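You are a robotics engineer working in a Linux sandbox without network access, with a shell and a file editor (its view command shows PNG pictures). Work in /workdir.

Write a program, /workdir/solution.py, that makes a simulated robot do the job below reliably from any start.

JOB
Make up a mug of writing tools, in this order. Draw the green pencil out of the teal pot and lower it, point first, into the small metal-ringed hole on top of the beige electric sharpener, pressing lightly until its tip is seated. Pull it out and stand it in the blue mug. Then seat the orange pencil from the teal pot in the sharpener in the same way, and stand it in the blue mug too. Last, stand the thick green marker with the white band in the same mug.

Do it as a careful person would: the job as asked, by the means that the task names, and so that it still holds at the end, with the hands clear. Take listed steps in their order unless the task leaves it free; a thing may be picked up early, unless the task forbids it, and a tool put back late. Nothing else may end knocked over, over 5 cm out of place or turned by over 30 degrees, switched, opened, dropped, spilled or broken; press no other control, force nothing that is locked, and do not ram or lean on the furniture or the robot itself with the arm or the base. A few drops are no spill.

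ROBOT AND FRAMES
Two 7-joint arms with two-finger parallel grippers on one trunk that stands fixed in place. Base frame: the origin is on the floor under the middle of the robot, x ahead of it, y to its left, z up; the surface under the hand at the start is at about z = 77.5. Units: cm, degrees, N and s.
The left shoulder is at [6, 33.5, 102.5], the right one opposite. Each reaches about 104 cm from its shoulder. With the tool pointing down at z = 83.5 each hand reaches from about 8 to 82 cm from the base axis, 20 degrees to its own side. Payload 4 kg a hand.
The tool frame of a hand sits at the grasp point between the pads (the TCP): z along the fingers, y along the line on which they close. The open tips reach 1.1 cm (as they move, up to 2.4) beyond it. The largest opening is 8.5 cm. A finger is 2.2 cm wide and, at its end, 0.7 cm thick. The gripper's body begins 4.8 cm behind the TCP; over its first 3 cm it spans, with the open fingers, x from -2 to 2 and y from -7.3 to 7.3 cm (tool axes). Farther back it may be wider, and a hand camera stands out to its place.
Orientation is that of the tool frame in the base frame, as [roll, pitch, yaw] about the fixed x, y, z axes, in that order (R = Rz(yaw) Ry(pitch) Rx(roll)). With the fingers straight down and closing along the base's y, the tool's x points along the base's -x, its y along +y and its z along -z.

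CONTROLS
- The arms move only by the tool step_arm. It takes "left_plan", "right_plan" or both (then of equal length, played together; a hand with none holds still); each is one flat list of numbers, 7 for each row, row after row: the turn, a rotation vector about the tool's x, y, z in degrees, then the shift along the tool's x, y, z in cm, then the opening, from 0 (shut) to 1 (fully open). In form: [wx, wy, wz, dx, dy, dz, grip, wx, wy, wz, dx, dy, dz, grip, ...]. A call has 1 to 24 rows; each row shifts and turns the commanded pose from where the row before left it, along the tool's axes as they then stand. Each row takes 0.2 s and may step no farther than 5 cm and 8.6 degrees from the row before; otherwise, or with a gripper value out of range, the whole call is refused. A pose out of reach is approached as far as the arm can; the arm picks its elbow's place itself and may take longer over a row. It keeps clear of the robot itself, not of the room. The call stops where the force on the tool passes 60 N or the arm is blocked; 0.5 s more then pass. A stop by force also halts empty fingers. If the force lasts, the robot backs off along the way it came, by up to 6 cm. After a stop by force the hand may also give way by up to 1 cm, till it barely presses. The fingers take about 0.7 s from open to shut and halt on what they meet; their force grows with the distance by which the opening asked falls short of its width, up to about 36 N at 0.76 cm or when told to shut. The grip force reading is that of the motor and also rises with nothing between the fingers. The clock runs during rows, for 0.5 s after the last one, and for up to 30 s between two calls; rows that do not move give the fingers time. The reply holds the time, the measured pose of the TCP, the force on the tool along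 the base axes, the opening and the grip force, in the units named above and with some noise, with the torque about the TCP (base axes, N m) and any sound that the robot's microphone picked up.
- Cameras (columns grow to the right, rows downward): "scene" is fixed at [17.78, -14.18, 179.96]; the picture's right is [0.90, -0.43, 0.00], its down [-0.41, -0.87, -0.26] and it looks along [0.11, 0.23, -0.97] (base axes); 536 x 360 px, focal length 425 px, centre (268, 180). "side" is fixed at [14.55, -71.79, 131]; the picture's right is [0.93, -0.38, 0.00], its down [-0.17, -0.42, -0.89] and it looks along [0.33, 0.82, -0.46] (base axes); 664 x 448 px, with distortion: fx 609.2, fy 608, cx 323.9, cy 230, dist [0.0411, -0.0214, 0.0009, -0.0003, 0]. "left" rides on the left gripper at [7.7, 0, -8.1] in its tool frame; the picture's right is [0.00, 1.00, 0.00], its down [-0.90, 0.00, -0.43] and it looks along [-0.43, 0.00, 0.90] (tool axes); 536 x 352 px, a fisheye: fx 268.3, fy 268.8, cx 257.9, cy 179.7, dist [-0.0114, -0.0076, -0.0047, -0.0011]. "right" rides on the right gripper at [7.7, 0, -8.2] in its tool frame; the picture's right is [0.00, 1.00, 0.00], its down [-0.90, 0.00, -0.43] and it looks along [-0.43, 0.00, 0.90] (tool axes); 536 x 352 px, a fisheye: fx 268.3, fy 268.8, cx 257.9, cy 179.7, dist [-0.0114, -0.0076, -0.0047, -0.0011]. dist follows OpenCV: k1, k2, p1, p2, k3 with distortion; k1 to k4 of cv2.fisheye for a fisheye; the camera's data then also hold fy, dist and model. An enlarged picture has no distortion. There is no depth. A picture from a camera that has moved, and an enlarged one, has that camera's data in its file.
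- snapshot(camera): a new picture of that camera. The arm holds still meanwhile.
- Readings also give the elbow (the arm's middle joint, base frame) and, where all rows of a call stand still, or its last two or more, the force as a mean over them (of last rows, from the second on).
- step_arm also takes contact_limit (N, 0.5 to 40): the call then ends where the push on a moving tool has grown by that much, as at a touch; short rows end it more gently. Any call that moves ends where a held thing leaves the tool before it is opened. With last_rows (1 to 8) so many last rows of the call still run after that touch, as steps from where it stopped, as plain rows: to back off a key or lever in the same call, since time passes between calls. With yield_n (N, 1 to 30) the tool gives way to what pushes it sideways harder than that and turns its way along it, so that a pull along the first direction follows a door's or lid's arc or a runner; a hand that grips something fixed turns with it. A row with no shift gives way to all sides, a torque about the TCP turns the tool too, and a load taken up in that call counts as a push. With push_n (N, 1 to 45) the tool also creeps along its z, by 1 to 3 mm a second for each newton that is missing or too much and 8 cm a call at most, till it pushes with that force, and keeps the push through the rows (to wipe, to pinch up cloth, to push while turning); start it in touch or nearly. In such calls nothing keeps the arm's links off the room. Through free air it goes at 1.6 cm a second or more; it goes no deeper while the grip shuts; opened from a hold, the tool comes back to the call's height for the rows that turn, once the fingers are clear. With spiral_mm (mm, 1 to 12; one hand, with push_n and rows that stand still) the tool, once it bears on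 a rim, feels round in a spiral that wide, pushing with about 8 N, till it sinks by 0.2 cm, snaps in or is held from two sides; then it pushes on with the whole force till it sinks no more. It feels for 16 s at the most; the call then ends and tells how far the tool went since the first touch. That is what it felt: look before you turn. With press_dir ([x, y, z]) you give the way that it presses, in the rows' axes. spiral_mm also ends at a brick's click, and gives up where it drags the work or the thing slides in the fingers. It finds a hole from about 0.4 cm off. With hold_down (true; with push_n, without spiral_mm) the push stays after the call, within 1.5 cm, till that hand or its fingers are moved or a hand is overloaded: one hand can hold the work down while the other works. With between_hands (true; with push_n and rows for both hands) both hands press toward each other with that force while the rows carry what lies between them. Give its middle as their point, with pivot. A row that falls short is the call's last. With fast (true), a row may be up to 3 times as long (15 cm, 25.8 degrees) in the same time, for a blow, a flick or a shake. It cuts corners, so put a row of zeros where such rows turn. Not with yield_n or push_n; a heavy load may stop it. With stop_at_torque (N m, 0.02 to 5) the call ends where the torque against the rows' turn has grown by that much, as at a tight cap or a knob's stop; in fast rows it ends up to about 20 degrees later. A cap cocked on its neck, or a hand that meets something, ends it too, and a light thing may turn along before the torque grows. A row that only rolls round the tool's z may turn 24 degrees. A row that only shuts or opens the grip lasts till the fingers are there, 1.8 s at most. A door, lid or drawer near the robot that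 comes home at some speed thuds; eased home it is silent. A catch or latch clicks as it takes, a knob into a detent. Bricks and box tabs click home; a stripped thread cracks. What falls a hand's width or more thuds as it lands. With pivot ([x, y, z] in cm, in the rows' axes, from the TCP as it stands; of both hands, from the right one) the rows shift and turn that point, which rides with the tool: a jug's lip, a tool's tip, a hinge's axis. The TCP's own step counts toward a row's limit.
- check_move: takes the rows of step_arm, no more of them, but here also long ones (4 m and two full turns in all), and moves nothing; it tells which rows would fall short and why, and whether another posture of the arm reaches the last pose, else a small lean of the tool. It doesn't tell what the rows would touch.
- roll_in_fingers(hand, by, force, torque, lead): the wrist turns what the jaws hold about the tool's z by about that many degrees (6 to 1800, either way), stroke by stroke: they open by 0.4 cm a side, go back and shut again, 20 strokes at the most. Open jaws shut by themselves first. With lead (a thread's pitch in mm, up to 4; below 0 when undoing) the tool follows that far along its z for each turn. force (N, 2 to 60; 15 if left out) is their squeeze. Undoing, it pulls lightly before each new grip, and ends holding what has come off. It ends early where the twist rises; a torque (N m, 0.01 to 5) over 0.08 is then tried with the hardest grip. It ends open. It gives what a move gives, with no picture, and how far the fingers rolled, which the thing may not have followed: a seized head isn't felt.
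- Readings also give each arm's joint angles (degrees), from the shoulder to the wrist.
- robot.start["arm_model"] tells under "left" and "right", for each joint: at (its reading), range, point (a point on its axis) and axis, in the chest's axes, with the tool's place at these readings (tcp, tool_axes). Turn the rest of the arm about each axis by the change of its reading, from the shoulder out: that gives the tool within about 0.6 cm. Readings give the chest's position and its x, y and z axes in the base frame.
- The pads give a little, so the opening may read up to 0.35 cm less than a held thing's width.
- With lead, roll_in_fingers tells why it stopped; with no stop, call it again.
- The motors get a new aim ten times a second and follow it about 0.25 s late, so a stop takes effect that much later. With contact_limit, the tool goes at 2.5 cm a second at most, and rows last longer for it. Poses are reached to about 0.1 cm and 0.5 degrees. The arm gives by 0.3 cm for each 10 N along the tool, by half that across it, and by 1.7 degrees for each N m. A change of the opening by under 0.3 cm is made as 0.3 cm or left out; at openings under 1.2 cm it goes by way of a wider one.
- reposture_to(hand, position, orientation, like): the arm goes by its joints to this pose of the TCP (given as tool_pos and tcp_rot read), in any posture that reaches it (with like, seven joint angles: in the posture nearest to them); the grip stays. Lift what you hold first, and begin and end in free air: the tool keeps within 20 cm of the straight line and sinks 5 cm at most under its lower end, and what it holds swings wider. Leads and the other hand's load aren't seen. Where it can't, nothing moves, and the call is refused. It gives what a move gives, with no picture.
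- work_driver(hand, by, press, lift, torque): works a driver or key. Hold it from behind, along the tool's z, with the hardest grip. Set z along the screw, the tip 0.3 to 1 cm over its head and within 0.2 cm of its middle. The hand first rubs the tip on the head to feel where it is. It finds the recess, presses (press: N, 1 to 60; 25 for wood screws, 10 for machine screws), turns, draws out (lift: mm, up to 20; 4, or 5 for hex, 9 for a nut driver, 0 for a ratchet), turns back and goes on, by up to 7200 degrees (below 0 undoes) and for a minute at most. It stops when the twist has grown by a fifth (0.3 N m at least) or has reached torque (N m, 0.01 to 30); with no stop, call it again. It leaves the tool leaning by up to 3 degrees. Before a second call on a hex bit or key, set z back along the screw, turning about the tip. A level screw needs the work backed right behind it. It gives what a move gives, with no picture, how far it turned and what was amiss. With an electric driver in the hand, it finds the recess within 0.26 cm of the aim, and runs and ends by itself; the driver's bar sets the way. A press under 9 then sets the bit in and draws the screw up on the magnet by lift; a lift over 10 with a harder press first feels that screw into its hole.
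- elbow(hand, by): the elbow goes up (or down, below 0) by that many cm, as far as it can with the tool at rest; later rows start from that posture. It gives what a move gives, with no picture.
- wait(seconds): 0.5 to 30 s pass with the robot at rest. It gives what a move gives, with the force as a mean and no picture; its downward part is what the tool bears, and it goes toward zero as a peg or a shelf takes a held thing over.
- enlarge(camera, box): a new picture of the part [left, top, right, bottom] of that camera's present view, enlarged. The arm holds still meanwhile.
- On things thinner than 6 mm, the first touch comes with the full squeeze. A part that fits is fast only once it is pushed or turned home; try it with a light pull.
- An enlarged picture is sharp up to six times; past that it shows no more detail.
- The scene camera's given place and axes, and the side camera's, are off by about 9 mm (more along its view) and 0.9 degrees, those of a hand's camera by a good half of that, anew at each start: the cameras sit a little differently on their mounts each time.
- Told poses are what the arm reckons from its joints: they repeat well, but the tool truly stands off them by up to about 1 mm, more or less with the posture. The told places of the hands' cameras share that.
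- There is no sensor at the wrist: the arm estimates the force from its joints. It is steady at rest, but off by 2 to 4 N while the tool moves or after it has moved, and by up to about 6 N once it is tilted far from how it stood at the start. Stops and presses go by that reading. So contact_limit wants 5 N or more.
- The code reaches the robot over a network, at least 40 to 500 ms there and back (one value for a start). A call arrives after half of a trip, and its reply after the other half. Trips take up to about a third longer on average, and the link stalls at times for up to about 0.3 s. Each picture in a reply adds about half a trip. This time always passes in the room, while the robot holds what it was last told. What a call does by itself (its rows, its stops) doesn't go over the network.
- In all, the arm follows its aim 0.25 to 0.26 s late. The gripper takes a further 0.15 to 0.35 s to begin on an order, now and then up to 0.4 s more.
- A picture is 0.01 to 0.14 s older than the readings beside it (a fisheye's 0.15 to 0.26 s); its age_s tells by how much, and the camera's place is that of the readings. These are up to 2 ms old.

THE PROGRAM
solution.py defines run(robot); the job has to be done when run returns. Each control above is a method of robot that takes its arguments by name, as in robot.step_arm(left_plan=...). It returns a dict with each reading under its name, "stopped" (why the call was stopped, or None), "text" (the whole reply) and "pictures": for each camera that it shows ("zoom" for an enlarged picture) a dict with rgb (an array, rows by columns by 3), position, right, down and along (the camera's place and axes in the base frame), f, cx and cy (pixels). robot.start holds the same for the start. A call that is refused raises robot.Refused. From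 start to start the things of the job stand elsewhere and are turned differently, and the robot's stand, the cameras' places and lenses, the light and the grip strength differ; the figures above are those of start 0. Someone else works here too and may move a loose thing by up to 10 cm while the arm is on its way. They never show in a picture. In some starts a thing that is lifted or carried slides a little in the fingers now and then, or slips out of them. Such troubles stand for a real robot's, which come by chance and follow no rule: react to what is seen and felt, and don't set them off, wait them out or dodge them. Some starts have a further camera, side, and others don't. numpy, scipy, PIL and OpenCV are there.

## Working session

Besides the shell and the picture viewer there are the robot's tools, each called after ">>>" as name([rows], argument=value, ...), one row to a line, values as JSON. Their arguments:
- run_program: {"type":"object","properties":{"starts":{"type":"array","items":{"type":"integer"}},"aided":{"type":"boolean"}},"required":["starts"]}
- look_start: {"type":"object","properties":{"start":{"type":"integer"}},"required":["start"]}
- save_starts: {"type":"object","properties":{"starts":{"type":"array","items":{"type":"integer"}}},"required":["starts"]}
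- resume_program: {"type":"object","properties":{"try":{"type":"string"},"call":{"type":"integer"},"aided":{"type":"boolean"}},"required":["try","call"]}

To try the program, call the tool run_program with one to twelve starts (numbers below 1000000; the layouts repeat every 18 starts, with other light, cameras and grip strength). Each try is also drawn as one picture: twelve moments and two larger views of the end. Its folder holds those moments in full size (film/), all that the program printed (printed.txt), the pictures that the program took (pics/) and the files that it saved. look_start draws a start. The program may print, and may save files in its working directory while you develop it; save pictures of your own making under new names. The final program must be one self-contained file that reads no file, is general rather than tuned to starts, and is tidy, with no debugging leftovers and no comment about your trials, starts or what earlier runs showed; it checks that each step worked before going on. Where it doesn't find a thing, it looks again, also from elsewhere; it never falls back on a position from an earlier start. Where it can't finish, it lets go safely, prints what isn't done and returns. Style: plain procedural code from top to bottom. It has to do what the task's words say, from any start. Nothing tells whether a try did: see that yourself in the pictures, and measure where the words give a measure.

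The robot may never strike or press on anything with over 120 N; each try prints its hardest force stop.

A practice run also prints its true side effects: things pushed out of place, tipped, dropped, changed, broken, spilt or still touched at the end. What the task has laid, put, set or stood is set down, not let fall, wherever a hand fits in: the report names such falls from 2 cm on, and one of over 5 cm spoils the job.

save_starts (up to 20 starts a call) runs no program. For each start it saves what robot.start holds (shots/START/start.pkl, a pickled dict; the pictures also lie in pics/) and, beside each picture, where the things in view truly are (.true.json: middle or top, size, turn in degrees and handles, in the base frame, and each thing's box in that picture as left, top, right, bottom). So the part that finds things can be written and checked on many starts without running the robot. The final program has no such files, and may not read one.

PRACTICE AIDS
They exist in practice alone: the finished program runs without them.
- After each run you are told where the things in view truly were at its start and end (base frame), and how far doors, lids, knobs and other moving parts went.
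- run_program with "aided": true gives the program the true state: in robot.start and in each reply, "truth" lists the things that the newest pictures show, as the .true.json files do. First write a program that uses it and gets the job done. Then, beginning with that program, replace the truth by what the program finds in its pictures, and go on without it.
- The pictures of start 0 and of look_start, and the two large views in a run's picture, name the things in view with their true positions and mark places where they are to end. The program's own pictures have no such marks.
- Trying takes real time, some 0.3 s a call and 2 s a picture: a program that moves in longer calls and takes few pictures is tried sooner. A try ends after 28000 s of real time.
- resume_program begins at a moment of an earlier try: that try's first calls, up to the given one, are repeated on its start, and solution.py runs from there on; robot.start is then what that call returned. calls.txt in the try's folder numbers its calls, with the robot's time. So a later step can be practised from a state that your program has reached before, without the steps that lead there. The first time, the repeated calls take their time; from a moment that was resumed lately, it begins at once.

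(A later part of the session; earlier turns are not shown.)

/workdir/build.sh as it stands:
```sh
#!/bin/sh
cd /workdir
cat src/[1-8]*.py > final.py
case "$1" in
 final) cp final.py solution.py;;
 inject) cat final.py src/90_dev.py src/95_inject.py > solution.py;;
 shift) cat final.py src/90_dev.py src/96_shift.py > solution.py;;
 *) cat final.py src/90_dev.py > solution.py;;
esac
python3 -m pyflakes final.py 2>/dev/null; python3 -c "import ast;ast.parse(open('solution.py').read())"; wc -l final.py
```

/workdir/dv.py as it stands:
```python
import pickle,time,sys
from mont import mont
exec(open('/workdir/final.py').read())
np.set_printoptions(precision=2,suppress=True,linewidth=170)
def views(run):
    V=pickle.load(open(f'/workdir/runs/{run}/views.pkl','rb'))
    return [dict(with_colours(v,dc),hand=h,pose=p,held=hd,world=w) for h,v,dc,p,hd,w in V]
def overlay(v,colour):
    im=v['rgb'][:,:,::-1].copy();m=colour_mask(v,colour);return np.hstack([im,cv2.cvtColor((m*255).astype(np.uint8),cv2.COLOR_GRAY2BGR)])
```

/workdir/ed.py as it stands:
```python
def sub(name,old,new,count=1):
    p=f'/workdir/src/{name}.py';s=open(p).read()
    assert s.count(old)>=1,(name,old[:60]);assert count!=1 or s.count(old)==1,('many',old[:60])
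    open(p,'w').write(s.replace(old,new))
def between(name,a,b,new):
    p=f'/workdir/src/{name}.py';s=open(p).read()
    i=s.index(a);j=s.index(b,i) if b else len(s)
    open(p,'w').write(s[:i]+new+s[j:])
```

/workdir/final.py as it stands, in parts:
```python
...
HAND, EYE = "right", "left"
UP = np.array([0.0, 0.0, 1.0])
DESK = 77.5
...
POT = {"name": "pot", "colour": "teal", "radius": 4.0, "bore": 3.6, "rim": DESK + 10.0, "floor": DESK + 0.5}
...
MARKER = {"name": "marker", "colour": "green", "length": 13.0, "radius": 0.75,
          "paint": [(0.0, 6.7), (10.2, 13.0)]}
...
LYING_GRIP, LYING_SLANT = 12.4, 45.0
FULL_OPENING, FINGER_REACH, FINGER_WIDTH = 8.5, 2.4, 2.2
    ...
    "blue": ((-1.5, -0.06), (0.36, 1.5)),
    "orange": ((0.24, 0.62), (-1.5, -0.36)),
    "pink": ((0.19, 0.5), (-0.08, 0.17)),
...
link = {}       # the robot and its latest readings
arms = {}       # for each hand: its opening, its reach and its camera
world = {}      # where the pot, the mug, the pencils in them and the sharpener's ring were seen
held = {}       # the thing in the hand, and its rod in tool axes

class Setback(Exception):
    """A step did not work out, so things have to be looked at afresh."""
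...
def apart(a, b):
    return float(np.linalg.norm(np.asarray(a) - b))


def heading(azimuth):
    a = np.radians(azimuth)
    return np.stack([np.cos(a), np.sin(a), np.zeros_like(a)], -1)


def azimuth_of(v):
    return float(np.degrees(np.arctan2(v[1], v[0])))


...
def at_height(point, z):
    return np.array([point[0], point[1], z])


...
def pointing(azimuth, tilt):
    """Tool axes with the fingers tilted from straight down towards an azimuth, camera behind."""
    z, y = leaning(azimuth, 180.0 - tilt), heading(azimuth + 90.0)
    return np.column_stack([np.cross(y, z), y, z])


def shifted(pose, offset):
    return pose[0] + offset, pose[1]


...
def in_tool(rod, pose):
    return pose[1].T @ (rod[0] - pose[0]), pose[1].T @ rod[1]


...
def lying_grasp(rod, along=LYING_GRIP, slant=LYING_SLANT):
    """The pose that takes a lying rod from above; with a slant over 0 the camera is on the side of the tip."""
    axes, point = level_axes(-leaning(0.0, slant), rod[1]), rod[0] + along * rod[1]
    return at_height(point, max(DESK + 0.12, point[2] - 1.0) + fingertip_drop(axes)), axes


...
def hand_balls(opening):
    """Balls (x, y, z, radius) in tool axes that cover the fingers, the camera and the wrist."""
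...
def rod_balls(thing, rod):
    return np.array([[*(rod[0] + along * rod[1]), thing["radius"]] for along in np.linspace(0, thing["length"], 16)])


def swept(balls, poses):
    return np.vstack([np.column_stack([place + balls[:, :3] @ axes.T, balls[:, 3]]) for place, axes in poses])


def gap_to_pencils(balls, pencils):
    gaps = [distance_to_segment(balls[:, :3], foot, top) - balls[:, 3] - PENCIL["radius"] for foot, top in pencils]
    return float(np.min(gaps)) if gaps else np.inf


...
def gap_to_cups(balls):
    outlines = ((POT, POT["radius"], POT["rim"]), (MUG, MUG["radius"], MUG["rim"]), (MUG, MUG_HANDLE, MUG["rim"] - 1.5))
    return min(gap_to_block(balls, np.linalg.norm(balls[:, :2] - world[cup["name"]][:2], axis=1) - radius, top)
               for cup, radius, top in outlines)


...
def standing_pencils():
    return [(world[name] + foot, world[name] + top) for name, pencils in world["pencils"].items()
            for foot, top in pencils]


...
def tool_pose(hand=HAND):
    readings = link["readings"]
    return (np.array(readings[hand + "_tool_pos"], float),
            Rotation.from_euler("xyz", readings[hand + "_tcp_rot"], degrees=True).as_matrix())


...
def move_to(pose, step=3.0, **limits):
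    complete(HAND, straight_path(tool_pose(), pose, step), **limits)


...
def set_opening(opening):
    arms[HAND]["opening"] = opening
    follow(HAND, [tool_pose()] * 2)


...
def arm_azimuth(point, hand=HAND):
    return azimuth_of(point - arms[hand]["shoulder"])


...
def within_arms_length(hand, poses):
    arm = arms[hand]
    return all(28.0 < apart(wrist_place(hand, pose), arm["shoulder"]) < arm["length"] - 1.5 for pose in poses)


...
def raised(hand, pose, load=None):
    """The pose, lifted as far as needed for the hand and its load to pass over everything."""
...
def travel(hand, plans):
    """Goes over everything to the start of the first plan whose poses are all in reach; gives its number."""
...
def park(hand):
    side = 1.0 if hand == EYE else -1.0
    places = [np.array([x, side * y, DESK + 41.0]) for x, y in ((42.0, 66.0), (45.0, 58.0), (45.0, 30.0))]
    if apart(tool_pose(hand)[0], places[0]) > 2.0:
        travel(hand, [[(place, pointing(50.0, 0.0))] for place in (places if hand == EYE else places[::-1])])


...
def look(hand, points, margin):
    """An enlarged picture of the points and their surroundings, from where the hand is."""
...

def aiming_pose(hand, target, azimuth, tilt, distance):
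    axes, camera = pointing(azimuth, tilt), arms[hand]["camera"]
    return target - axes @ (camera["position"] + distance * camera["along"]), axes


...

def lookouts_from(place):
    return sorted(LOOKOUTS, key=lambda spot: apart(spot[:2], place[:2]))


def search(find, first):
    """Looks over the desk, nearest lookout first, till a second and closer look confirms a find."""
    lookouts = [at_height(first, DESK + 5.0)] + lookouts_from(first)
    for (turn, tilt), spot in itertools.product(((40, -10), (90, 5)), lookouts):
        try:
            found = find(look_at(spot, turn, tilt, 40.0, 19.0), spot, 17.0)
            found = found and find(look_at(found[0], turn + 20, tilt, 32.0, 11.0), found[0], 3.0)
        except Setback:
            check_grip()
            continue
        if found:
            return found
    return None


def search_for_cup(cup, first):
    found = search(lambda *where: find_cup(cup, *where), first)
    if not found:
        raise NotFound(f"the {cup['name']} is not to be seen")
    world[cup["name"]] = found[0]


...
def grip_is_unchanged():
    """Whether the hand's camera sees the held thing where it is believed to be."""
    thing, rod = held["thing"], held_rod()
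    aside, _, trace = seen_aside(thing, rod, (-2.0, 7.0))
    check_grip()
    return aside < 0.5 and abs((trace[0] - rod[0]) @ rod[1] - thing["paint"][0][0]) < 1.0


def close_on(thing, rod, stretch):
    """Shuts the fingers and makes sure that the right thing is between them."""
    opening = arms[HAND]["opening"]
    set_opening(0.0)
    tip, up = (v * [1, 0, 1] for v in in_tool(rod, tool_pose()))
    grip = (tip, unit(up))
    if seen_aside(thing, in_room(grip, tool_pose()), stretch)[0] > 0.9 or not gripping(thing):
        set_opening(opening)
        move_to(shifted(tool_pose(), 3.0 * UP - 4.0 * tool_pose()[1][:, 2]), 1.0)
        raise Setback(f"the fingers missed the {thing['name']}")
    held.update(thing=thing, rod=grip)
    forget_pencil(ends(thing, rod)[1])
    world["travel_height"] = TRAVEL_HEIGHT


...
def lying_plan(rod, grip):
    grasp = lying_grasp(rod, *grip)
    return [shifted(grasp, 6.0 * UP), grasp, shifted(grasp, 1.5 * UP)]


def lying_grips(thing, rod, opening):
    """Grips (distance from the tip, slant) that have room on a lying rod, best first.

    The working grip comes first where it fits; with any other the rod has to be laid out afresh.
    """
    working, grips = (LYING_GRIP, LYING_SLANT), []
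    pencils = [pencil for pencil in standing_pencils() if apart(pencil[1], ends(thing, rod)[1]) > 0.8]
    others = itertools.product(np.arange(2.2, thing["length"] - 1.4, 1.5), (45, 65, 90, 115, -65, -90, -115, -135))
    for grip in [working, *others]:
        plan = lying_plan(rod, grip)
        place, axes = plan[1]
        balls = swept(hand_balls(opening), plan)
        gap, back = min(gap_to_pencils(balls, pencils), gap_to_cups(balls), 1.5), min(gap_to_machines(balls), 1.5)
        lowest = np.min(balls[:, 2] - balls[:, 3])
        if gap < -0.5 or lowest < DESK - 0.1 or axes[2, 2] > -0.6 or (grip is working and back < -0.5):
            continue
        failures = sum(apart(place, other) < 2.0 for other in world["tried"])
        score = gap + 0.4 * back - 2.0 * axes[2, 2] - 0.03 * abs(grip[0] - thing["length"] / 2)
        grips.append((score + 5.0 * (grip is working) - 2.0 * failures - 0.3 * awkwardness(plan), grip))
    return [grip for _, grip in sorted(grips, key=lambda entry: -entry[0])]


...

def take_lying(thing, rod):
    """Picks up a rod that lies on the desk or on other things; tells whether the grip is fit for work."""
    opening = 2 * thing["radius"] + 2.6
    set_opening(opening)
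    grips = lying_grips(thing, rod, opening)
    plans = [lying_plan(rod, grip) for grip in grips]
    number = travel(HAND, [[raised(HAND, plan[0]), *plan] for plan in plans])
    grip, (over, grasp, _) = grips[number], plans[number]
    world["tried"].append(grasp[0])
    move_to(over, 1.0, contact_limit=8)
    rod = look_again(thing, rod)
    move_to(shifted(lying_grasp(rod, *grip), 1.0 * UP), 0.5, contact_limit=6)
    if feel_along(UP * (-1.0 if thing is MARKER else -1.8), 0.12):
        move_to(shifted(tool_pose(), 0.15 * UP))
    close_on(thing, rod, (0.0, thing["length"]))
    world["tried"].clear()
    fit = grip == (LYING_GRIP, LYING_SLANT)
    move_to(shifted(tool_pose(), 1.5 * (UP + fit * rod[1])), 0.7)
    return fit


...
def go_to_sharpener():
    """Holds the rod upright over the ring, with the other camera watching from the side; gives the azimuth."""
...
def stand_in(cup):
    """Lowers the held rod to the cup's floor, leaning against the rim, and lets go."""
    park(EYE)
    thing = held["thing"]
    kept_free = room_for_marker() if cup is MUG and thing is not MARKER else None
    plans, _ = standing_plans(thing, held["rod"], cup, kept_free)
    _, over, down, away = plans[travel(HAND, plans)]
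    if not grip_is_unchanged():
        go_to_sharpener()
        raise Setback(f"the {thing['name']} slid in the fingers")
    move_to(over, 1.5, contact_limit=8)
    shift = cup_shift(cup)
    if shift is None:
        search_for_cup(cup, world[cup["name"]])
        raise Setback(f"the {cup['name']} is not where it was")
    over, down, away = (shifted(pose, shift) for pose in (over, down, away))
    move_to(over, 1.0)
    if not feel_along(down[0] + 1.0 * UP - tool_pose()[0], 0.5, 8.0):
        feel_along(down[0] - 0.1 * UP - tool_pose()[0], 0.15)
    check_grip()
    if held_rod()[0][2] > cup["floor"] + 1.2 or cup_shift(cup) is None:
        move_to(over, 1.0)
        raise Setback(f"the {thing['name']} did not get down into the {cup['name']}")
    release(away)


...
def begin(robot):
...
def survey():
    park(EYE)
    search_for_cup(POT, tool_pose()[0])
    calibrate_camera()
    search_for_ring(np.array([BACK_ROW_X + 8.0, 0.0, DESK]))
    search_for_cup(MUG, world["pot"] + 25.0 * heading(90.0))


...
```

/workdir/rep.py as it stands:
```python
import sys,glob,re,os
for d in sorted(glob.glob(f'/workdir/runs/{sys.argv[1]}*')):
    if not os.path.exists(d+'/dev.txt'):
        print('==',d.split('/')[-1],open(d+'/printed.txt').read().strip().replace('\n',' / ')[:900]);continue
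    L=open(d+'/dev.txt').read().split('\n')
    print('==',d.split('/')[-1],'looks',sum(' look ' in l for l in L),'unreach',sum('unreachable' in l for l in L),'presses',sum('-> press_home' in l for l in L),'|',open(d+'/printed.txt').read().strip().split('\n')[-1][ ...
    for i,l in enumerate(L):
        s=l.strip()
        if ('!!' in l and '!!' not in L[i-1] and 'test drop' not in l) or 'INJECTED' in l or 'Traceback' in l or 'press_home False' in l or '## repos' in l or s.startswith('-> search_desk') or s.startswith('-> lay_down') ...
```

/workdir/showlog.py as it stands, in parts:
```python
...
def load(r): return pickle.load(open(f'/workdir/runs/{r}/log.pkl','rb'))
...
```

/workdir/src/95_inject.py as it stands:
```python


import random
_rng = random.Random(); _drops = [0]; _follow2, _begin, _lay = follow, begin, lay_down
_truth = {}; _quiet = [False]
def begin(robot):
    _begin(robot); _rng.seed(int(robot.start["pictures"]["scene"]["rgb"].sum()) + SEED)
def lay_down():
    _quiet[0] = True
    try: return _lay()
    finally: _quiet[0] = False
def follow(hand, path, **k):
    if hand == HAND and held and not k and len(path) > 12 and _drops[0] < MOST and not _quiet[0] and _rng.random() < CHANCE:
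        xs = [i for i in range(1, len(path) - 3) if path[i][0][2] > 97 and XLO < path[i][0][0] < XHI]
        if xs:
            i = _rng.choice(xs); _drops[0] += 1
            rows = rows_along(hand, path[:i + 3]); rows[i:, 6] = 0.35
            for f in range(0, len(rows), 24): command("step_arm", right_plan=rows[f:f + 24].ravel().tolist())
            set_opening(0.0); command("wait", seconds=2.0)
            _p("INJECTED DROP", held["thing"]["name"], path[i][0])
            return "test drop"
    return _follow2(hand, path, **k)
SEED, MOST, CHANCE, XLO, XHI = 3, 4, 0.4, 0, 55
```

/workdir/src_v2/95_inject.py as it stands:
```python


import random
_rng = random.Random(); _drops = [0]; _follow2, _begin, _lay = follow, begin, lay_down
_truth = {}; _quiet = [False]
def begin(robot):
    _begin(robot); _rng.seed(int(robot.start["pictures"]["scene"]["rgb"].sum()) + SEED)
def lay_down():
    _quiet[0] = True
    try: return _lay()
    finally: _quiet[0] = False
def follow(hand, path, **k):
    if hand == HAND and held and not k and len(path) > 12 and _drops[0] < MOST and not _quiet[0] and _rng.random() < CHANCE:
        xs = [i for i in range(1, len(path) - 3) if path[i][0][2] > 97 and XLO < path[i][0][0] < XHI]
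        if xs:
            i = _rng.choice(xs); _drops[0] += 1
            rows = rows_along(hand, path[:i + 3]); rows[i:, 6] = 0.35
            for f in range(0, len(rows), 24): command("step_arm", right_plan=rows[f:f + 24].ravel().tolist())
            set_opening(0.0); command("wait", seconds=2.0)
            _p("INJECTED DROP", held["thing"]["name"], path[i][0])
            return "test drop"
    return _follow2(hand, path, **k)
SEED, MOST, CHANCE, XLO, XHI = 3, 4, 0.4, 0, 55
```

```bash
cd /workdir && python3 - <<'E'
from ed import *
sub('10_head','"orange": ((0.24, 0.62), (-1.5, -0.36))','"orange": ((0.24, 0.62), (-1.5, -0.22))')
between('50_looking','def aiming_pose','def lookouts_from','''def aiming_pose(hand, target, azimuth, tilt, distance, beside=0.0):
    axes, camera = pointing(azimuth, tilt), arms[hand]["camera"]
    return target + beside * axes[:, 1] - axes @ (camera["position"] + distance * camera["along"]), axes


def look_at(target, turn, tilt, distance, margin):
    """A picture of the target, with the hand turned by about so much from the arm's direction.

    A held thing hides the middle of the picture, so with one the camera aims beside the target.
    """
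    choices = sorted(itertools.product(range(0, 50, 10), (0, -15, 15, -30, -50)), key=lambda c: c[0] + abs(c[1]) / 2)
    poses = [aiming_pose(HAND, target, arm_azimuth(target) + turn + aside, tilt + flatter, distance, 13.0 * bool(held))
             for flatter, aside in choices]
    travel(HAND, [[raised(HAND, pose, held)] for pose in poses])
    if not held and arms[HAND]["opening"] < FULL_OPENING:
        set_opening(FULL_OPENING)
    return look(HAND, target, margin)


''')
sub('50_looking','''    lookouts = [at_height(first, DESK + 5.0)] + lookouts_from(first)
    for (turn, tilt), spot in itertools.product(((40, -10), (90, 5)), lookouts):
''','''    park(EYE)
    lookouts = [at_height(first, DESK + 5.0)] + lookouts_from(first)
    for spot, (turn, tilt) in itertools.product(lookouts, ((40, -10), (90, 5))):
''')
sub('60_steps','''    park(EYE)
    search_for_cup(POT, tool_pose()[0])''','''    search_for_cup(POT, tool_pose()[0])''')
sub('60_steps','held.update(thing=thing, rod=grip)','held.update(thing=thing, rod=grip, doubts=0)')
sub('60_steps','''    if not grip_is_unchanged():
        go_to_sharpener()
        raise Setback(f"the {thing['name']} slid in the fingers")''','''    if held["doubts"] < 3 and not grip_is_unchanged():
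        held["doubts"] += 1
        go_to_sharpener()
        raise Setback(f"the {thing['name']} seemed to have slid and was measured again")''')
sub('10_head','held = {}       # the thing in the hand, and its rod in tool axes','held = {}       # the thing in the hand, its rod in tool axes, and how often that was in doubt')
E
./build.sh shift && awk 'length>120' final.py
```

```text
1350 final.py
```

>>> run_program(starts=[2,13,6], aided=true)

```text
start 2: the program ran to its end; ended at 646 s after 442 calls; force stops 0; side effects: none; picture: runs/013_start2/film.png
truly, at the start (base frame, cm): pencil middle [38.7, -12.0, 86.7], turned -36.0 degrees; mug blue top [28.2, 15.2, 78.2], turned 36.0 degrees; pencil middle [38.7, -8.0, 86.7], turned 36.0 degrees; marker middle [34.0, -20.5, 78.2], turned 180.0 degrees; pencil middle [35.0, -6.8, 86.7], turned 108.0 degrees; pencil middle [32.6, -10.0, 86.7], turned 180.0 degrees; index card middle [50.5, 1.5, 77.5], turned -90.0 degrees; store receipt middle [50.5, 15.5, 77.5], turned -88.0 degrees; pencil middle [34.9, -13.2, 86.7], turned -108.0 degrees; mug middle [29.7, 16.2, 82.2], turned 36.0 degrees; teal pencil pot middle [36.0, -10.0, 82.5], turned 180.0 degrees; seal embosser lever middle [69.1, 7.0, 83.8], turned to -0.0 degrees (shut 0.0, open 11.0); gift certificate middle [50.5, -13.0, 77.5], turned -92.0 degrees; hole punch lever middle [68.4, 22.0, 83.3], turned to -0.0 degrees (shut 0.0, open 11.0); expense card middle [50.5, 30.0, 77.5], turned -93.0 degrees; seal embosser middle [68.3, 7.0, 82.5], turned -90.0 degrees
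truly, at the end (base frame, cm): pencil middle [25.1, 15.5, 87.0], turned -34.0 degrees; mug blue top [28.2, 15.2, 78.2], turned 36.0 degrees; pencil middle [27.4, 12.2, 86.9], turned 66.0 degrees; marker middle [30.5, 15.4, 84.7], turned 90.0 degrees; pencil middle [35.0, -13.2, 86.7], turned -109.0 degrees; pencil middle [32.8, -9.9, 86.7], turned 179.0 degrees; pencil middle [35.1, -6.8, 86.7], turned 107.0 degrees; out tray middle [34.0, 69.0, 79.0], turned 0.0 degrees; time card middle [50.5, -27.5, 77.5], turned -87.0 degrees; thick envelope middle [53.0, 64.0, 77.8], turned -94.0 degrees; teal pencil pot middle [36.1, -10.0, 82.5], turned 179.0 degrees; adding machine clear key middle [63.4, -42.4, 80.2], slid to -0.0 (shut 0.0, open 0.3); pencil middle [46.8, -48.0, 77.8], turned 2.0 degrees; gift certificate middle [50.5, -13.0, 77.5], turned -92.0 degrees; pencil middle [50.2, -48.0, 77.8], turned 178.0 degrees; adding machine one key middle [66.4, -42.4, 80.9], slid to -0.0 (shut 0.0, open 0.3)
truly, parts that move: seal embosser lever turns from 0 (shut) to 11 (open) degrees: -0 at the start, -0 to -0 on the way, -0 at the end; hole punch lever turns from 0 (shut) to 11 (open) degrees: -0 at the start, -0 to -0 on the way, -0 at the end; adding machine clear key slides from 0 (shut) to 3 (open) mm: -0 at the start, -0 to -0 on the way, -0 at the end; adding machine seven key slides from 0 (shut) to 3 (open) mm: -0 at the start, -0 to -0 on the way, -0 at the end; adding machine four key slides from 0 (shut) to 3 (open) mm: -0 at the start, -0 to -0 on the way, -0 at the end; adding machine one key slides from 0 (shut) to 3 (open) mm: -0 at the start, -0 to -0 on the way, -0 at the end; adding machine zero key slides from 0 (shut) to 3 (open) mm: -0 at the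 start, -0 to -0 on the way, -0 at the end
green pencil: the sharpener's ring was not in view
orange pencil: the orange pencil is not where it was
orange pencil: the mug is not where it was
marker: the marker is not where it was
marker: the marker seemed to have slid and was measured again
marker: the mug is not where it was
Both pencils were seated in the sharpener, and all three things stand in the mug.

start 13: the program ran to its end; ended at 759 s after 488 calls; force stops 0; side effects: pencil was pushed out of place; picture: runs/013_start13/film.png
truly, at the start (base frame, cm): pencil middle [38.7, -2.0, 86.7], turned -36.0 degrees; mug blue top [33.3, 42.7, 78.2], turned -93.0 degrees; pencil middle [38.7, 2.0, 86.7], turned 36.0 degrees; marker middle [34.0, -10.5, 78.2], turned 180.0 degrees; pencil middle [35.0, -3.2, 86.7], turned -108.0 degrees; pencil middle [32.6, 0.0, 86.7], turned 180.0 degrees; pencil middle [35.0, 3.2, 86.7], turned 108.0 degrees; teal pencil pot middle [36.0, 0.0, 82.5], turned 180.0 degrees; gift certificate middle [50.5, -3.0, 77.5], turned -92.0 degrees; time card middle [50.5, -17.5, 77.5], turned -87.0 degrees; index card middle [50.5, 11.5, 77.5], turned -90.0 degrees; pencil sharpener middle [70.0, 2.0, 82.5], turned -90.0 degrees; store receipt middle [50.5, 25.5, 77.5], turned -88.0 degrees; mug middle [33.2, 40.9, 82.2], turned -93.0 degrees; adding machine clear key middle [63.4, -32.4, 80.2], slid to -0.0 (shut 0.0, open 0.3); time stamp clock middle [75.5, -14.0, 85.5], turned -90.0 degrees
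truly, at the end (base frame, cm): pencil middle [30.2, 43.1, 86.9], turned -94.0 degrees; pencil middle [31.8, 39.9, 86.9], turned 59.0 degrees; marker middle [35.1, 41.2, 84.7], turned 107.0 degrees; pencil middle [46.8, -38.0, 77.8], turned 2.0 degrees; pencil middle [50.2, -38.0, 77.8], turned 178.0 degrees; pen middle [53.2, -38.0, 77.9], turned 0.0 degrees; adding machine clear key middle [63.4, -32.4, 80.2], slid to -0.0 (shut 0.0, open 0.3); thick envelope middle [53.0, 74.0, 77.8], turned -94.0 degrees; adding machine zero key middle [63.4, -35.5, 80.2], slid to -0.0 (shut 0.0, open 0.3); out tray middle [34.0, 79.0, 79.0], turned 0.0 degrees; time card middle [50.5, -17.5, 77.5], turned -87.0 degrees; adding machine one key middle [66.4, -32.4, 80.9], slid to -0.0 (shut 0.0, open 0.3); fuel receipt middle [51.0, 54.0, 77.5], turned -86.0 degrees; adding machine two key middle [66.4, -35.5, 80.9], slid to -0.0 (shut 0.0, open 0.3); adding machine three key middle [66.4, -38.6, 80.9], slid to -0.0 (shut 0.0, open 0.3); adding machine four key middle [69.4, -32.4, 81.6], slid to -0.0 (shut 0.0, open 0.3)
truly, parts that move: adding machine clear key slides from 0 (shut) to 3 (open) mm: -0 at the start, -0 to -0 on the way, -0 at the end; adding machine one key slides from 0 (shut) to 3 (open) mm: -0 at the start, -0 to -0 on the way, -0 at the end; seal embosser lever turns from 0 (shut) to 11 (open) degrees: -0 at the start, -0 to -0 on the way, -0 at the end; adding machine four key slides from 0 (shut) to 3 (open) mm: -0 at the start, -0 to -0 on the way, -0 at the end; adding machine seven key slides from 0 (shut) to 3 (open) mm: -0 at the start, -0 to -0 on the way, -0 at the end; adding machine five key slides from 0 (shut) to 3 (open) mm: -0 at the start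, -0 to -0 on the way, -0 at the end; adding machine two key slides from 0 (shut) to 3 (open) mm: -0 at the start, -0 to -0 on the way, -0 at the end; adding machine eight key slides from 0 (shut) to 3 (open) mm: -0 at the start, -0 to -0 on the way, -0 at the end
orange pencil: the orange pencil is not where it was
orange pencil: the mug is not where it was
marker: the marker is not where it was
marker: the mug is not where it was
Both pencils were seated in the sharpener, and all three things stand in the mug.

start 6: the program ran to its end; ended at 593 s after 469 calls; force stops 0; side effects: none; picture: runs/013_start6/film.png
truly, at the start (base frame, cm): pencil middle [38.7, -7.0, 86.7], turned -36.0 degrees; pencil sharpener hole top [70.0, -3.0, 82.5], turned -90.0 degrees; mug blue top [37.2, 38.5, 78.2], turned -37.0 degrees; pencil middle [38.7, -3.0, 86.7], turned 36.0 degrees; marker middle [34.0, -15.5, 78.2], turned 180.0 degrees; pencil middle [35.0, -8.2, 86.7], turned -108.0 degrees; time card middle [50.5, -22.5, 77.5], turned -87.0 degrees; gift certificate middle [50.5, -8.0, 77.5], turned -92.0 degrees; pencil middle [32.6, -5.0, 86.7], turned 180.0 degrees; pencil middle [35.0, -1.8, 86.7], turned 108.0 degrees; teal pencil pot middle [36.0, -5.0, 82.5], turned 180.0 degrees; pencil sharpener middle [70.0, -3.0, 82.5], turned -90.0 degrees; adding machine clear key middle [63.4, -37.4, 80.2], slid to -0.0 (shut 0.0, open 0.3); time stamp clock middle [75.5, -19.0, 85.5], turned -90.0 degrees; adding machine one key middle [66.4, -37.4, 80.9], slid to -0.0 (shut 0.0, open 0.3); adding machine four key middle [69.4, -37.4, 81.6], slid to -0.0 (shut 0.0, open 0.3)
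truly, at the end (base frame, cm): pencil middle [34.1, 39.2, 86.9], turned -99.0 degrees; pencil sharpener hole top [70.0, -3.0, 82.5], turned -90.0 degrees; mug blue top [37.2, 38.5, 78.2], turned -37.0 degrees; pencil middle [35.9, 35.6, 86.9], turned 56.0 degrees; marker middle [39.5, 38.5, 84.7], turned 86.0 degrees; pencil middle [35.1, -8.3, 86.7], turned -108.0 degrees; out tray middle [34.0, 74.0, 79.0], turned 0.0 degrees; time card middle [50.5, -22.5, 77.5], turned -87.0 degrees; thick envelope middle [53.0, 69.0, 77.8], turned -94.0 degrees; pencil middle [32.8, -5.0, 86.7], turned -180.0 degrees; pencil middle [46.8, -43.0, 77.8], turned 2.0 degrees; pencil middle [50.2, -43.0, 77.8], turned 178.0 degrees; adding machine clear key middle [63.4, -37.4, 80.2], slid to -0.0 (shut 0.0, open 0.3); pen middle [53.2, -43.0, 77.9], turned 0.0 degrees; pencil middle [35.1, -1.9, 86.7], turned 108.0 degrees; adding machine zero key middle [63.4, -40.5, 80.2], slid to -0.0 (shut 0.0, open 0.3)
truly, parts that move: adding machine clear key slides from 0 (shut) to 3 (open) mm: -0 at the start, -0 to -0 on the way, -0 at the end; adding machine one key slides from 0 (shut) to 3 (open) mm: -0 at the start, -0 to -0 on the way, -0 at the end; adding machine four key slides from 0 (shut) to 3 (open) mm: -0 at the start, -0 to -0 on the way, -0 at the end; adding machine zero key slides from 0 (shut) to 3 (open) mm: -0 at the start, -0 to -0 on the way, -0 at the end; seal embosser lever turns from 0 (shut) to 11 (open) degrees: -0 at the start, -0 to -0 on the way, -0 at the end; adding machine seven key slides from 0 (shut) to 3 (open) mm: -0 at the start, -0 to -0 on the way, -0 at the end; hole punch lever turns from 0 (shut) to 11 (open) degrees: -0 at the start, -0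 to -0 on the way, -0 at the end; stapler lever turns from 0 (shut) to 11 (open) degrees: -0 at the start, -0 to -0 on the way, -0 at the end
green pencil: the sharpener's ring was not in view
orange pencil: the orange pencil is not where it was
orange pencil: the mug is not where it was
marker: the marker is not where it was
marker: the marker seemed to have slid and was measured again
marker: the mug is not where it was
Both pencils were seated in the sharpener, and all three things stand in the mug.
```

```bash
cd /workdir && python3 rep.py 013_start13; grep -n "" runs/013_start13/dev.txt | sed -n '160,235p' | cut -c1-230
```

```text
== 013_start13 looks 102 unreach 1 presses 2 | Both pencils were seated in the sharpener, and all three things stand 
   85 INJECTED SHIFT ring [0.11 2.55 0.  ]
   204 INJECTED SHIFT pot [-4.32 -6.26  0.  ]
   210 !! draw_out Setback('the orange pencil is not where it was')
   309 INJECTED SHIFT mugorange pencil [-0.18 -8.12  0.  ]
   327 !! stand_in Setback('the mug is not where it was')
   387 -> search_desk [[33.94 -3.89 78.25] [-0. -1.  0.]]
   389 INJECTED SHIFT marker [-0.64  7.05  0.  ]
   399 !! look_again Setback('the marker is not where it was')
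   433 -> search_desk [[34.4  -3.99 78.25] [-0.07 -1.    0.  ]]
   451 -> take_lying False
   452 INJECTED SLIDE
   458 -> lay_down [44.96 15.67 78.31]
   470 -> search_desk [[52.24 13.38 78.25] [-0.97  0.26  0.  ]]
   489 -> take_lying True
   490 INJECTED SHIFT mugmarker [-2.59  4.34  0.  ]
   507 !! stand_in Setback('the mug is not where it was')
160:     -> find_cup [[33.25 42.5  87.  ] 1.09]
161:     -> cup_shift [0.05 0.05 0.  ]
162:     mv r 1 [ 29.75  43.26 103.95] az67 t33 [  82   49   22   42  -17   58 -164] w 0.75 t 221.5 
163:     mv r 21 [29.59 43.4  93.73] az67 t33 [  83   52   21   55  -18   42 -161] w 0.75 t 226.6 
164:     mv r 8 [29.68 43.35 92.88] az67 t33 [  83   53   20   56  -19   41 -161] w 0.75 t 229.0 
165:     look 32 right
166:     -> find_cup [[33.22 42.47 87.  ] 0.84]
167:     -> cup_shift [-0.02 -0.02  0.  ]
168:     mv r 2 [29.68 43.34 92.59] az67 t33 [  83   53   20   56  -19   40 -161] w 2.4 t 232.9 
169:     mv r 10 [ 27.96  42.02 102.23] az66 t33 [  85   47   23   51  -17   52 -164] w 2.4 t 235.8 
170:   locate green pencil [mug] [33.22 42.47 87.  ]
171:     inspect mug 0
172:       mv r 4 [ 32.34  32.78 104.62] az85 t22 [  71   43   17   48  -22   71 -152] w 2.4 t 237.9 
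173:       mv r 2 [ 32.38  32.73 104.61] az85 t22 [  71   43   17   48  -22   71 -152] w 8.53 t 240.2 
174:       look 33 right
175:       -> find_cup [[33.27 42.52 87.  ] 0.93]
176:       mv r 3 [ 36.04  32.76 104.37] az107 t24 [  60   49    9   36  -25   80 -128] w 8.53 t 244.1 
177:       look 34 right
178:       -> find_cup [[33.2  42.45 87.  ] 0.90]
179:       mv r 2 [ 34.4   32.83 104.69] az98 t22 [  65   47   12   40  -23   78 -138] w 8.53 t 247.6 
180:       look 35 right
181:       -> find_cup [[33.2  42.52 87.  ] 0.93]
182:     -> inspect [[view view view] [[28.45 43.07 95.21]]]
183:        pencils [33.22 42.49 87.  ] [array([-4.8,  0.6,  8.5])]
184:     -> find_standing [[31.93 42.73 78.27] [-0.2   0.01  0.98]]
185:   -> locate [mug [[31.93 42.73 78.27] [-0.2   0.01  0.98]]]
186: -> bring_to_mug True
187: bring_to_mug orange pencil [marker green pencil] [pot]
188:   locate orange pencil [pot] [35.97 -0.58 87.5 ]
189:     inspect pot 0
190:       mv r 15 [ 31.26  -9.26 105.11] az63 t22 [  59   -9   22  118   -8   51 -150] w 8.53 t 253.9 
191:       look 36 right
192:       -> find_cup [[35.9  -0.39 87.5 ] 1.25]
193:       mv r 6 [ 38.13  -7.97 106.4 ] az106 t14 [ 55  12  35  94 -21  76 -90] w 8.53 t 258.3 
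194:       look 37 right
195:       -> find_cup [[36.01 -0.46 87.5 ] 1.22]
196:       ## elbow [ 55  12  35  94 -21  76 -90] [11.6, -26.09, 143.6] [38.13, -7.98, 106.42] t 261.4 None
197:       mv r 6 [ 44.31  -5.62 105.08] az150 t22 [ 37  32  24  68 -28  98 -45] w 8.53 t 263.9 
198:       look 38 right
199:       -> find_cup [[36.58 -0.35 87.5 ] 1.17]
200:     -> inspect [[view view view] [[34.36 -4.63 95.09] [31.21 -0.04 95.06] [40.01  2.66 95.  ] [34.75  4.5  95.04]]]
201:        pencils [36.17 -0.4  87.5 ] [array([-1.8, -4.2,  7.9]), array([-5. ,  0.4,  7.9]), array([3.8, 3.1, 7.8]), array([-1.4,  4.9,  7.8])]
202:     -> find_standing [[37.57  0.83 77.97] [0.14 0.11 0.98]]
203:   -> locate [pot [[37.57  0.83 77.97] [0.14 0.11 0.98]]]
204:   INJECTED SHIFT pot [-4.32 -6.26  0.  ]
205:   draw_out orange pencil [[33.25 -5.43 77.97] [0.14 0.11 0.98]]
206:     mv r 2 [ 44.3   -5.6  105.11] az150 t22 [ 37  32  24  68 -28  98 -45] w 3.55 t 268.1 
207:     mv r 9 [36.63 -5.67 99.93] az112 t28 [ 48  17  35 105 -40  70 -84] w 3.55 t 271.1 
208:     look 39 right
209:     -> seen_aside [inf view None]
210:     !! draw_out Setback('the orange pencil is not where it was')
211:   locate orange pencil [pot] [35.97 -0.58 87.5 ]
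212:     inspect pot 0
213:       ## elbow [ 48  17  35 105 -40  70 -84] [15.0, -24.0, 142.59] [36.64, -5.68, 99.94] t 274.2 None
214:       mv r 6 [ 27.1  -15.18 105.1 ] az60 t22 [  40  -19    9  124  -10   55 -146] w 3.55 t 276.9 
215:       mv r 2 [ 27.12 -15.23 105.15] az61 t22 [  40  -18   10  124  -10   55 -145] w 8.53 t 279.0 
216:       look 40 right
217:       -> find_cup None
218:       search_for_cup pot [31.85 -6.66 87.5 ]
219:         mv r 6 [ 31.52 -11.15 111.81] az-93 t10 [  46    8    0   85    6   94 -140] w 8.53 t 283.5 
220:         look 41 right
221:         -> find_cup [[35.96 -0.29 87.5 ] 1.27]
222:         mv r 4 [ 36.65  -2.51 108.99] az-72 t10 [  48   20   -4   74   10   91 -124] w 8.53 t 287.8 
223:         look 42 right
224:         -> find_cup [[35.87  0.03 87.5 ] 1.10]
225:       mv r 8 [ 31.46  -8.66 105.22] az64 t22 [  38   -7    3  116  -13   52 -145] w 8.53 t 292.6 
226:       look 43 right
227:       -> find_cup [[35.77 -0.35 87.5 ] 1.30]
228:       mv r 6 [ 38.04  -7.42 106.36] az107 t14 [ 34  11   7  92 -16  75 -96] w 8.53 t 296.9 
229:       look 44 right
230:       -> find_cup [[36.09 -0.42 87.5 ] 1.19]
231:       mv r 6 [ 44.27  -4.8  105.19] az151 t22 [ 26  32   2  66 -18  95 -53] w 8.53 t 301.4 
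232:       look 45 right
233:       -> find_cup [[36.55 -0.38 87.5 ] 1.14]
234:     -> inspect [[view view view] [[34.37 -4.63 95.1 ] [31.21 -0.05 95.07] [40.02  2.65 95.01] [34.76  4.52 95.04]]]
235:        pencils [36.14 -0.39 87.5 ] [array([-1.8, -4.2,  7.9]), array([-4.9,  0.3,  7.9]), array([3.9, 3. , 7.8]), array([-1.4,  4.9,  7.8])]
```

View /workdir/runs/013_start13/film.png

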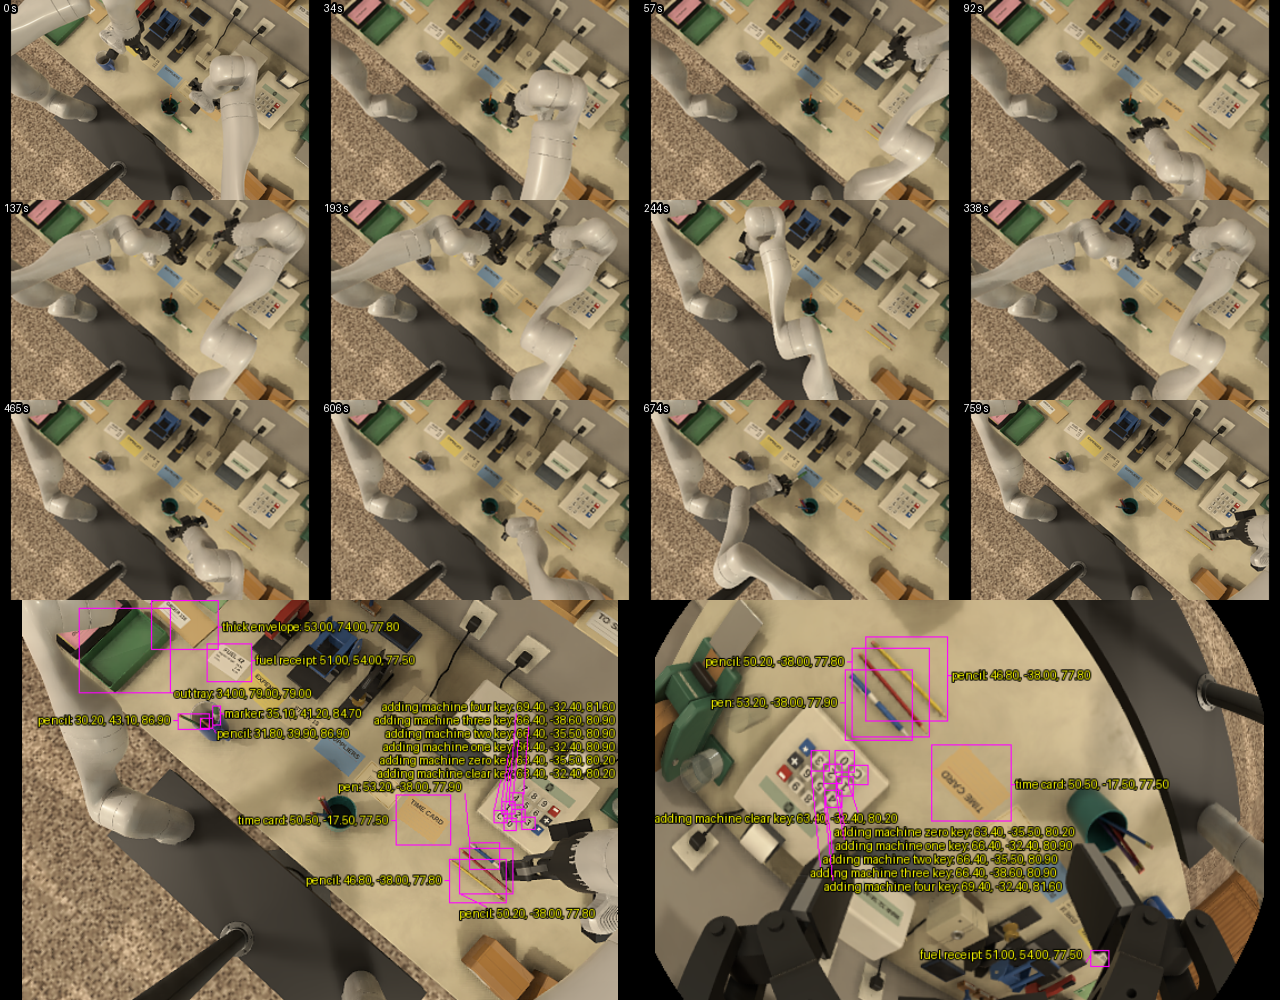

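```bash
cd /workdir && grep -n "" runs/013_start13/dev.txt | sed -n '378,460p' | cut -c1-220; grep -n "pencils \[3[56]" runs/013_start13/dev.txt | cut -c1-220
```

```text
378:     search_desk marker [36.14 -0.39 87.5 ]
379:       ## elbow [ 32  32  14  67 -24  97 -48] [25.21, -21.8, 138.19] [44.51, -5.32, 105.21] t 480.3 None
380:       mv r 10 [ 35.95  -4.82 111.74] az-91 t10 [  67   20   28   72   -1   97 -131] w 8.53 t 483.6 
381:       look 71 right
382:       -> find_lying [[ 34.04 -10.49  78.25] [-0. -1.  0.]]
383:       ## elbow [  67   20   28   72   -2   97 -131] [12.3, -19.89, 142.02] [35.92, -4.8, 111.78] t 487.0 None
384:       mv r 5 [ 34.28 -12.84 100.35] az-83 t10 [  64   12   27  103    3   71 -120] w 8.53 t 489.2 
385:       look 72 right
386:       -> find_lying [[ 33.94 -10.39  78.25] [-0. -1.  0.]]
387:     -> search_desk [[33.94 -3.89 78.25] [-0. -1.  0.]]
388:   -> locate [None [[33.94 -3.89 78.25] [-0. -1.  0.]]]
389:   INJECTED SHIFT marker [-0.64  7.05  0.  ]
390:   take_lying marker [[ 33.3  -10.94  78.25] [-0. -1.  0.]]
391:     mv r 2 [ 34.29 -12.8  100.39] az-82 t10 [  64   12   26  102    3   71 -120] w 4.08 t 493.4 
392:     -> lying_grips <40>
393:     ## elbow [  64   12   26  102    3   71 -120] [10.59, -24.89, 143.49] [34.29, -12.8, 100.39] t 494.7 None
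394:     mv r 25 [ 33.28 -23.28 100.3 ] az89 t45 [  4  10  33 125 -45  78 142] w 4.08 t 502.0 
395:     mv r 15 [ 33.2  -23.32  86.06] az90 t45 [ -3  34  29 135 -60  66 173] w 4.08 t 508.6 
396:     look_again marker [[ 33.3  -10.94  78.25] [-0. -1.  0.]]
397:       look 73 right
398:       -> find_lying None
399:       !! look_again Setback('the marker is not where it was')
400:     !! take_lying Setback('the marker is not where it was')
401:   locate marker [pot] [36.14 -0.39 87.5 ]
402:     inspect pot 0
403:       ## elbow [-10  32  18 134 -58  61 169] [28.0, -37.6, 138.0] [33.22, -23.33, 86.07] t 512.1 None
404:       mv r 32 [ 31.78  -9.03 105.24] az63 t22 [  10   -7  -20  116  -18   53 -140] w 4.08 t 520.6 
405:       mv r 2 [ 31.75  -9.06 105.16] az63 t22 [  10   -7  -20  116  -18   53 -139] w 8.53 t 522.7 
406:       look 74 right
407:       -> find_cup [[35.85 -0.57 87.5 ] 1.29]
408:       mv r 6 [ 38.21  -7.87 106.37] az107 t14 [  11   13  -21   92   -9   73 -102] w 8.53 t 527.2 
409:       look 75 right
410:       -> find_cup [[36.03 -0.33 87.5 ] 1.28]
411:       mv r 6 [ 44.4   -5.42 105.14] az150 t22 [ 10  34 -27  66  -5  92 -64] w 8.53 t 531.6 
412:       look 76 right
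413:       -> find_cup [[36.35 -0.22 87.5 ] 1.26]
414:     -> inspect [[view view view] [[31.29  0.07 95.11] [34.53 -4.7  95.12] [34.67  4.5  95.07]]]
415:        pencils [36.08 -0.37 87.5 ] [array([-4.8,  0.4,  7.9]), array([-1.5, -4.3,  7.9]), array([-1.4,  4.9,  7.9])]
416:     search_desk marker [36.14 -0.39 87.5 ]
417:       ## elbow [ 11  34 -26  66  -6  92 -63] [28.89, -29.31, 137.6] [44.39, -5.43, 105.16] t 535.2 None
418:       mv r 10 [ 35.91  -4.75 111.8 ] az-92 t10 [  42   20  -10   71    9   98 -142] w 8.53 t 538.6 
419:       look 77 right
420:       -> find_lying [[ 34.04 -10.49  78.25] [-0. -1.  0.]]
421:       mv r 5 [ 34.26 -12.88 100.41] az-82 t10 [  35   12  -10  102   11   72 -129] w 8.53 t 543.2 
422:       look 78 right
423:       -> find_lying [[ 33.94 -10.39  78.25] [-0. -1.  0.]]
424:       mv r 40 [ 21.93 -17.19 105.05] az30 t15 [ 54 -23   1 124   7  64 154] w 8.53 t 555.4 
425:       look 79 right
426:       mv r 44 [ 34.36  -9.34 109.12] az-115 t20 [  46   22    2   74    6  103 -159] w 8.53 t 568.3 
427:       look 80 right
428:       mv r 8 [ 38.55 -23.44 105.14] az109 t15 [ -8   8 -12 100 -14  77 -71] w 8.53 t 573.1 
429:       look 81 right
430:       mv r 7 [ 43.12 -13.88 107.11] az160 t5 [  8  19 -23  80   4  85 -51] w 8.53 t 577.6 
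431:       look 82 right
432:       -> measure_loose [[34.4  -3.99 78.25] [-0.07 -1.    0.  ]]
433:     -> search_desk [[34.4  -3.99 78.25] [-0.07 -1.    0.  ]]
434:   -> locate [None [[34.4  -3.99 78.25] [-0.07 -1.    0.  ]]]
435:   take_lying marker [[34.4  -3.99 78.25] [-0.07 -1.    0.  ]]
436:     mv r 2 [ 43.12 -13.93 107.13] az159 t5 [  8  19 -23  81   3  85 -51] w 4.12 t 582.7 
437:     -> lying_grips <19>
438:     mv r 10 [ 33.56 -15.17 100.3 ] az-72 t1 [  20    6  -15  108    2   66 -129] w 4.12 t 585.9 
439:     mv r 15 [ 33.54 -15.09  86.03] az-4 t0 [  21   20  -14  123    8   37 -136] w 4.12 t 592.5 
440:     look_again marker [[34.4  -3.99 78.25] [-0.07 -1.    0.  ]]
441:       look 83 right
442:       -> find_lying [[34.02 -9.97 78.25] [-0. -1.  0.]]
443:     -> look_again [[34.02 -3.47 78.25] [-0. -1.  0.]]
444:     mv r 11 [ 34.   -14.68  81.03] az-180 t0 [  24   28  -12  125   12   28 -135] w 4.12 t 597.7 
445:     mv r 9 [ 34.05 -14.71  80.01] az-180 t0 [  24   29  -11  126   12   26 -135] w 4.12 t 600.3 
446:     close_on marker [[34.02 -3.47 78.25] [-0. -1.  0.]] [0.00 13.00]
447:       mv r 2 [ 34.05 -14.7   80.02] az-180 t0 [  24   29  -11  126   12   26 -135] w 1.6 t 602.2 
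448:       look 84 right
449:       -> seen_aside [0.09 view [[33.96 -3.47 78.25] [ 33.95 -16.37  78.25]]]
450:     mv r 3 [ 33.99 -14.68  81.53] az-180 t0 [  24   27  -12  125   11   29 -134] w 1.6 t 605.6 
451:   -> take_lying False
452:   INJECTED SLIDE
453:   lay_down
454:     mv r 45 [41.97 16.47 84.05] az75 t0 [ 31  64 -59  64  52  77  82] w 1.6 t 617.0 
455:     mv r 14 [41.83 16.49 80.06] az22 t0 [ 31  66 -57  66  54  73  80] w 1.55 t 620.7 
456:     mv r 2 [41.83 16.49 80.04] az30 t0 [ 31  67 -57  66  54  73  80] w 3.08 t 622.4 
457:     mv r 4 [41.89 16.46 84.03] az-15 t0 [ 31  64 -60  63  53  78  82] w 3.08 t 624.2 
458:   -> lay_down [44.96 15.67 78.31]
459:   locate marker [] [44.96 15.67 78.31]
460:     search_desk marker [44.96 15.67 78.31]
70:        pencils [35.97 -0.58 87.5 ] [array([3.9, 3.4, 7.8]), array([-4.8,  0.5,  7.9]), array([ 3.9, -2.4,  7.9]), array([-1.5,  5.1,  7.9]), array([-1.5, -4.1,  7.9])]
201:        pencils [36.17 -0.4  87.5 ] [array([-1.8, -4.2,  7.9]), array([-5. ,  0.4,  7.9]), array([3.8, 3.1, 7.8]), array([-1.4,  4.9,  7.8])]
235:        pencils [36.14 -0.39 87.5 ] [array([-1.8, -4.2,  7.9]), array([-4.9,  0.3,  7.9]), array([3.9, 3. , 7.8]), array([-1.4,  4.9,  7.8])]
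377:        pencils [36.06 -0.44 87.5 ] [array([-4.8,  0.5,  7.9]), array([-1.5, -4.2,  7.9]), array([-1.4,  5. ,  7.8])]
415:        pencils [36.08 -0.37 87.5 ] [array([-4.8,  0.4,  7.9]), array([-1.5, -4.3,  7.9]), array([-1.4,  4.9,  7.9])]
```

```bash
cd /workdir && python3 - <<'E'
from ed import *
sub('30_arms','28.0 < apart(wrist_place','25.5 < apart(wrist_place')
sub('60_steps','''    fit = grip == (LYING_GRIP, LYING_SLANT)
    move_to(shifted(tool_pose(), 1.5 * (UP + fit * rod[1])), 0.7)
    return fit
''','''    move_to(pose_to_rise_from(rod), 0.7)
    return grip == (LYING_GRIP, LYING_SLANT)
''')
sub('60_steps','def take_lying(thing, rod):','''def pose_to_rise_from(rod):
    """A pose close by from which the hand and the lying rod in it can rise without catching on a cup or a pencil."""
    balls = np.vstack([hand_balls(1.5), rod_balls(held["thing"], held["rod"])])
    start, choices = shifted(tool_pose(), 1.5 * UP), []
    for distance, turn in itertools.product((0.0, 1.5, 3.0, 4.5), (0, 90, 180, 270)):
        pose = shifted(start, distance * heading(azimuth_of(rod[1]) + turn))
        rising = swept(balls, [shifted(pose, height * UP) for height in range(20)])
        gap = min(gap_to_pencils(rising, standing_pencils()), gap_to_cups(rising), 1.2)
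        choices.append((gap - 0.1 * distance - 0.2 * (turn > 0) - 5.0 * (not within_arms_length(HAND, [pose])), pose))
    return max(choices, key=lambda choice: choice[0])[1]


def take_lying(thing, rod):''')
sub('60_steps','''        balls = swept(hand_balls(opening), plan)
        gap, back''','''        balls = swept(hand_balls(opening), [shifted(plan[1], height * UP) for height in range(0, 16, 2)])
        gap, back''')
E
./build.sh && awk 'length>120' final.py; cat > t17.py <<'E'
from dv import *
class R: start=pickle.load(open('shots/0/start.pkl','rb'))
begin(R)
V=views('013_start13'); world.update(V[78]['world']); world['tried']=[]
for rod in ((np.array([33.94,-3.89,78.25]),heading(-90.)),(np.array([34.4,-3.99,78.25]),heading(-94.))):
    t=time.time(); G=lying_grips(MARKER,rod,4.1); print(time.time()-t,G[:4])
    for g in G[:2]:
        pose=lying_grasp(rod,*g); link['readings']['right_tool_pos']=pose[0]; link['readings']['right_tcp_rot']=Rotation.from_matrix(pose[1]).as_euler('xyz',degrees=True)
        held.update(thing=MARKER,rod=in_tool(rod,pose)); t=time.time()
        print(g,within_arms_length(HAND,lying_plan(rod,g)),pose_to_rise_from(rod)[0]-pose[0],time.time()-t)
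E
python3 t17.py
```

```text
1361 final.py
0.0377199649810791 [(12.4, 45.0), (np.float64(11.2), -90), (np.float64(6.7), -65), (np.float64(8.2), -65)]
(12.4, 45.0) True [ 0.  -3.   1.5] 0.011485099792480469
(np.float64(11.2), -90) True [ 0.  -3.   1.5] 0.011242866516113281
0.033431053161621094 [(12.4, 45.0), (np.float64(11.2), -90), (np.float64(6.7), -65), (np.float64(9.7), -90)]
(12.4, 45.0) True [-0.21 -2.99  1.5 ] 0.01154780387878418
(np.float64(11.2), -90) True [-0.21 -2.99  1.5 ] 0.011442184448242188
```

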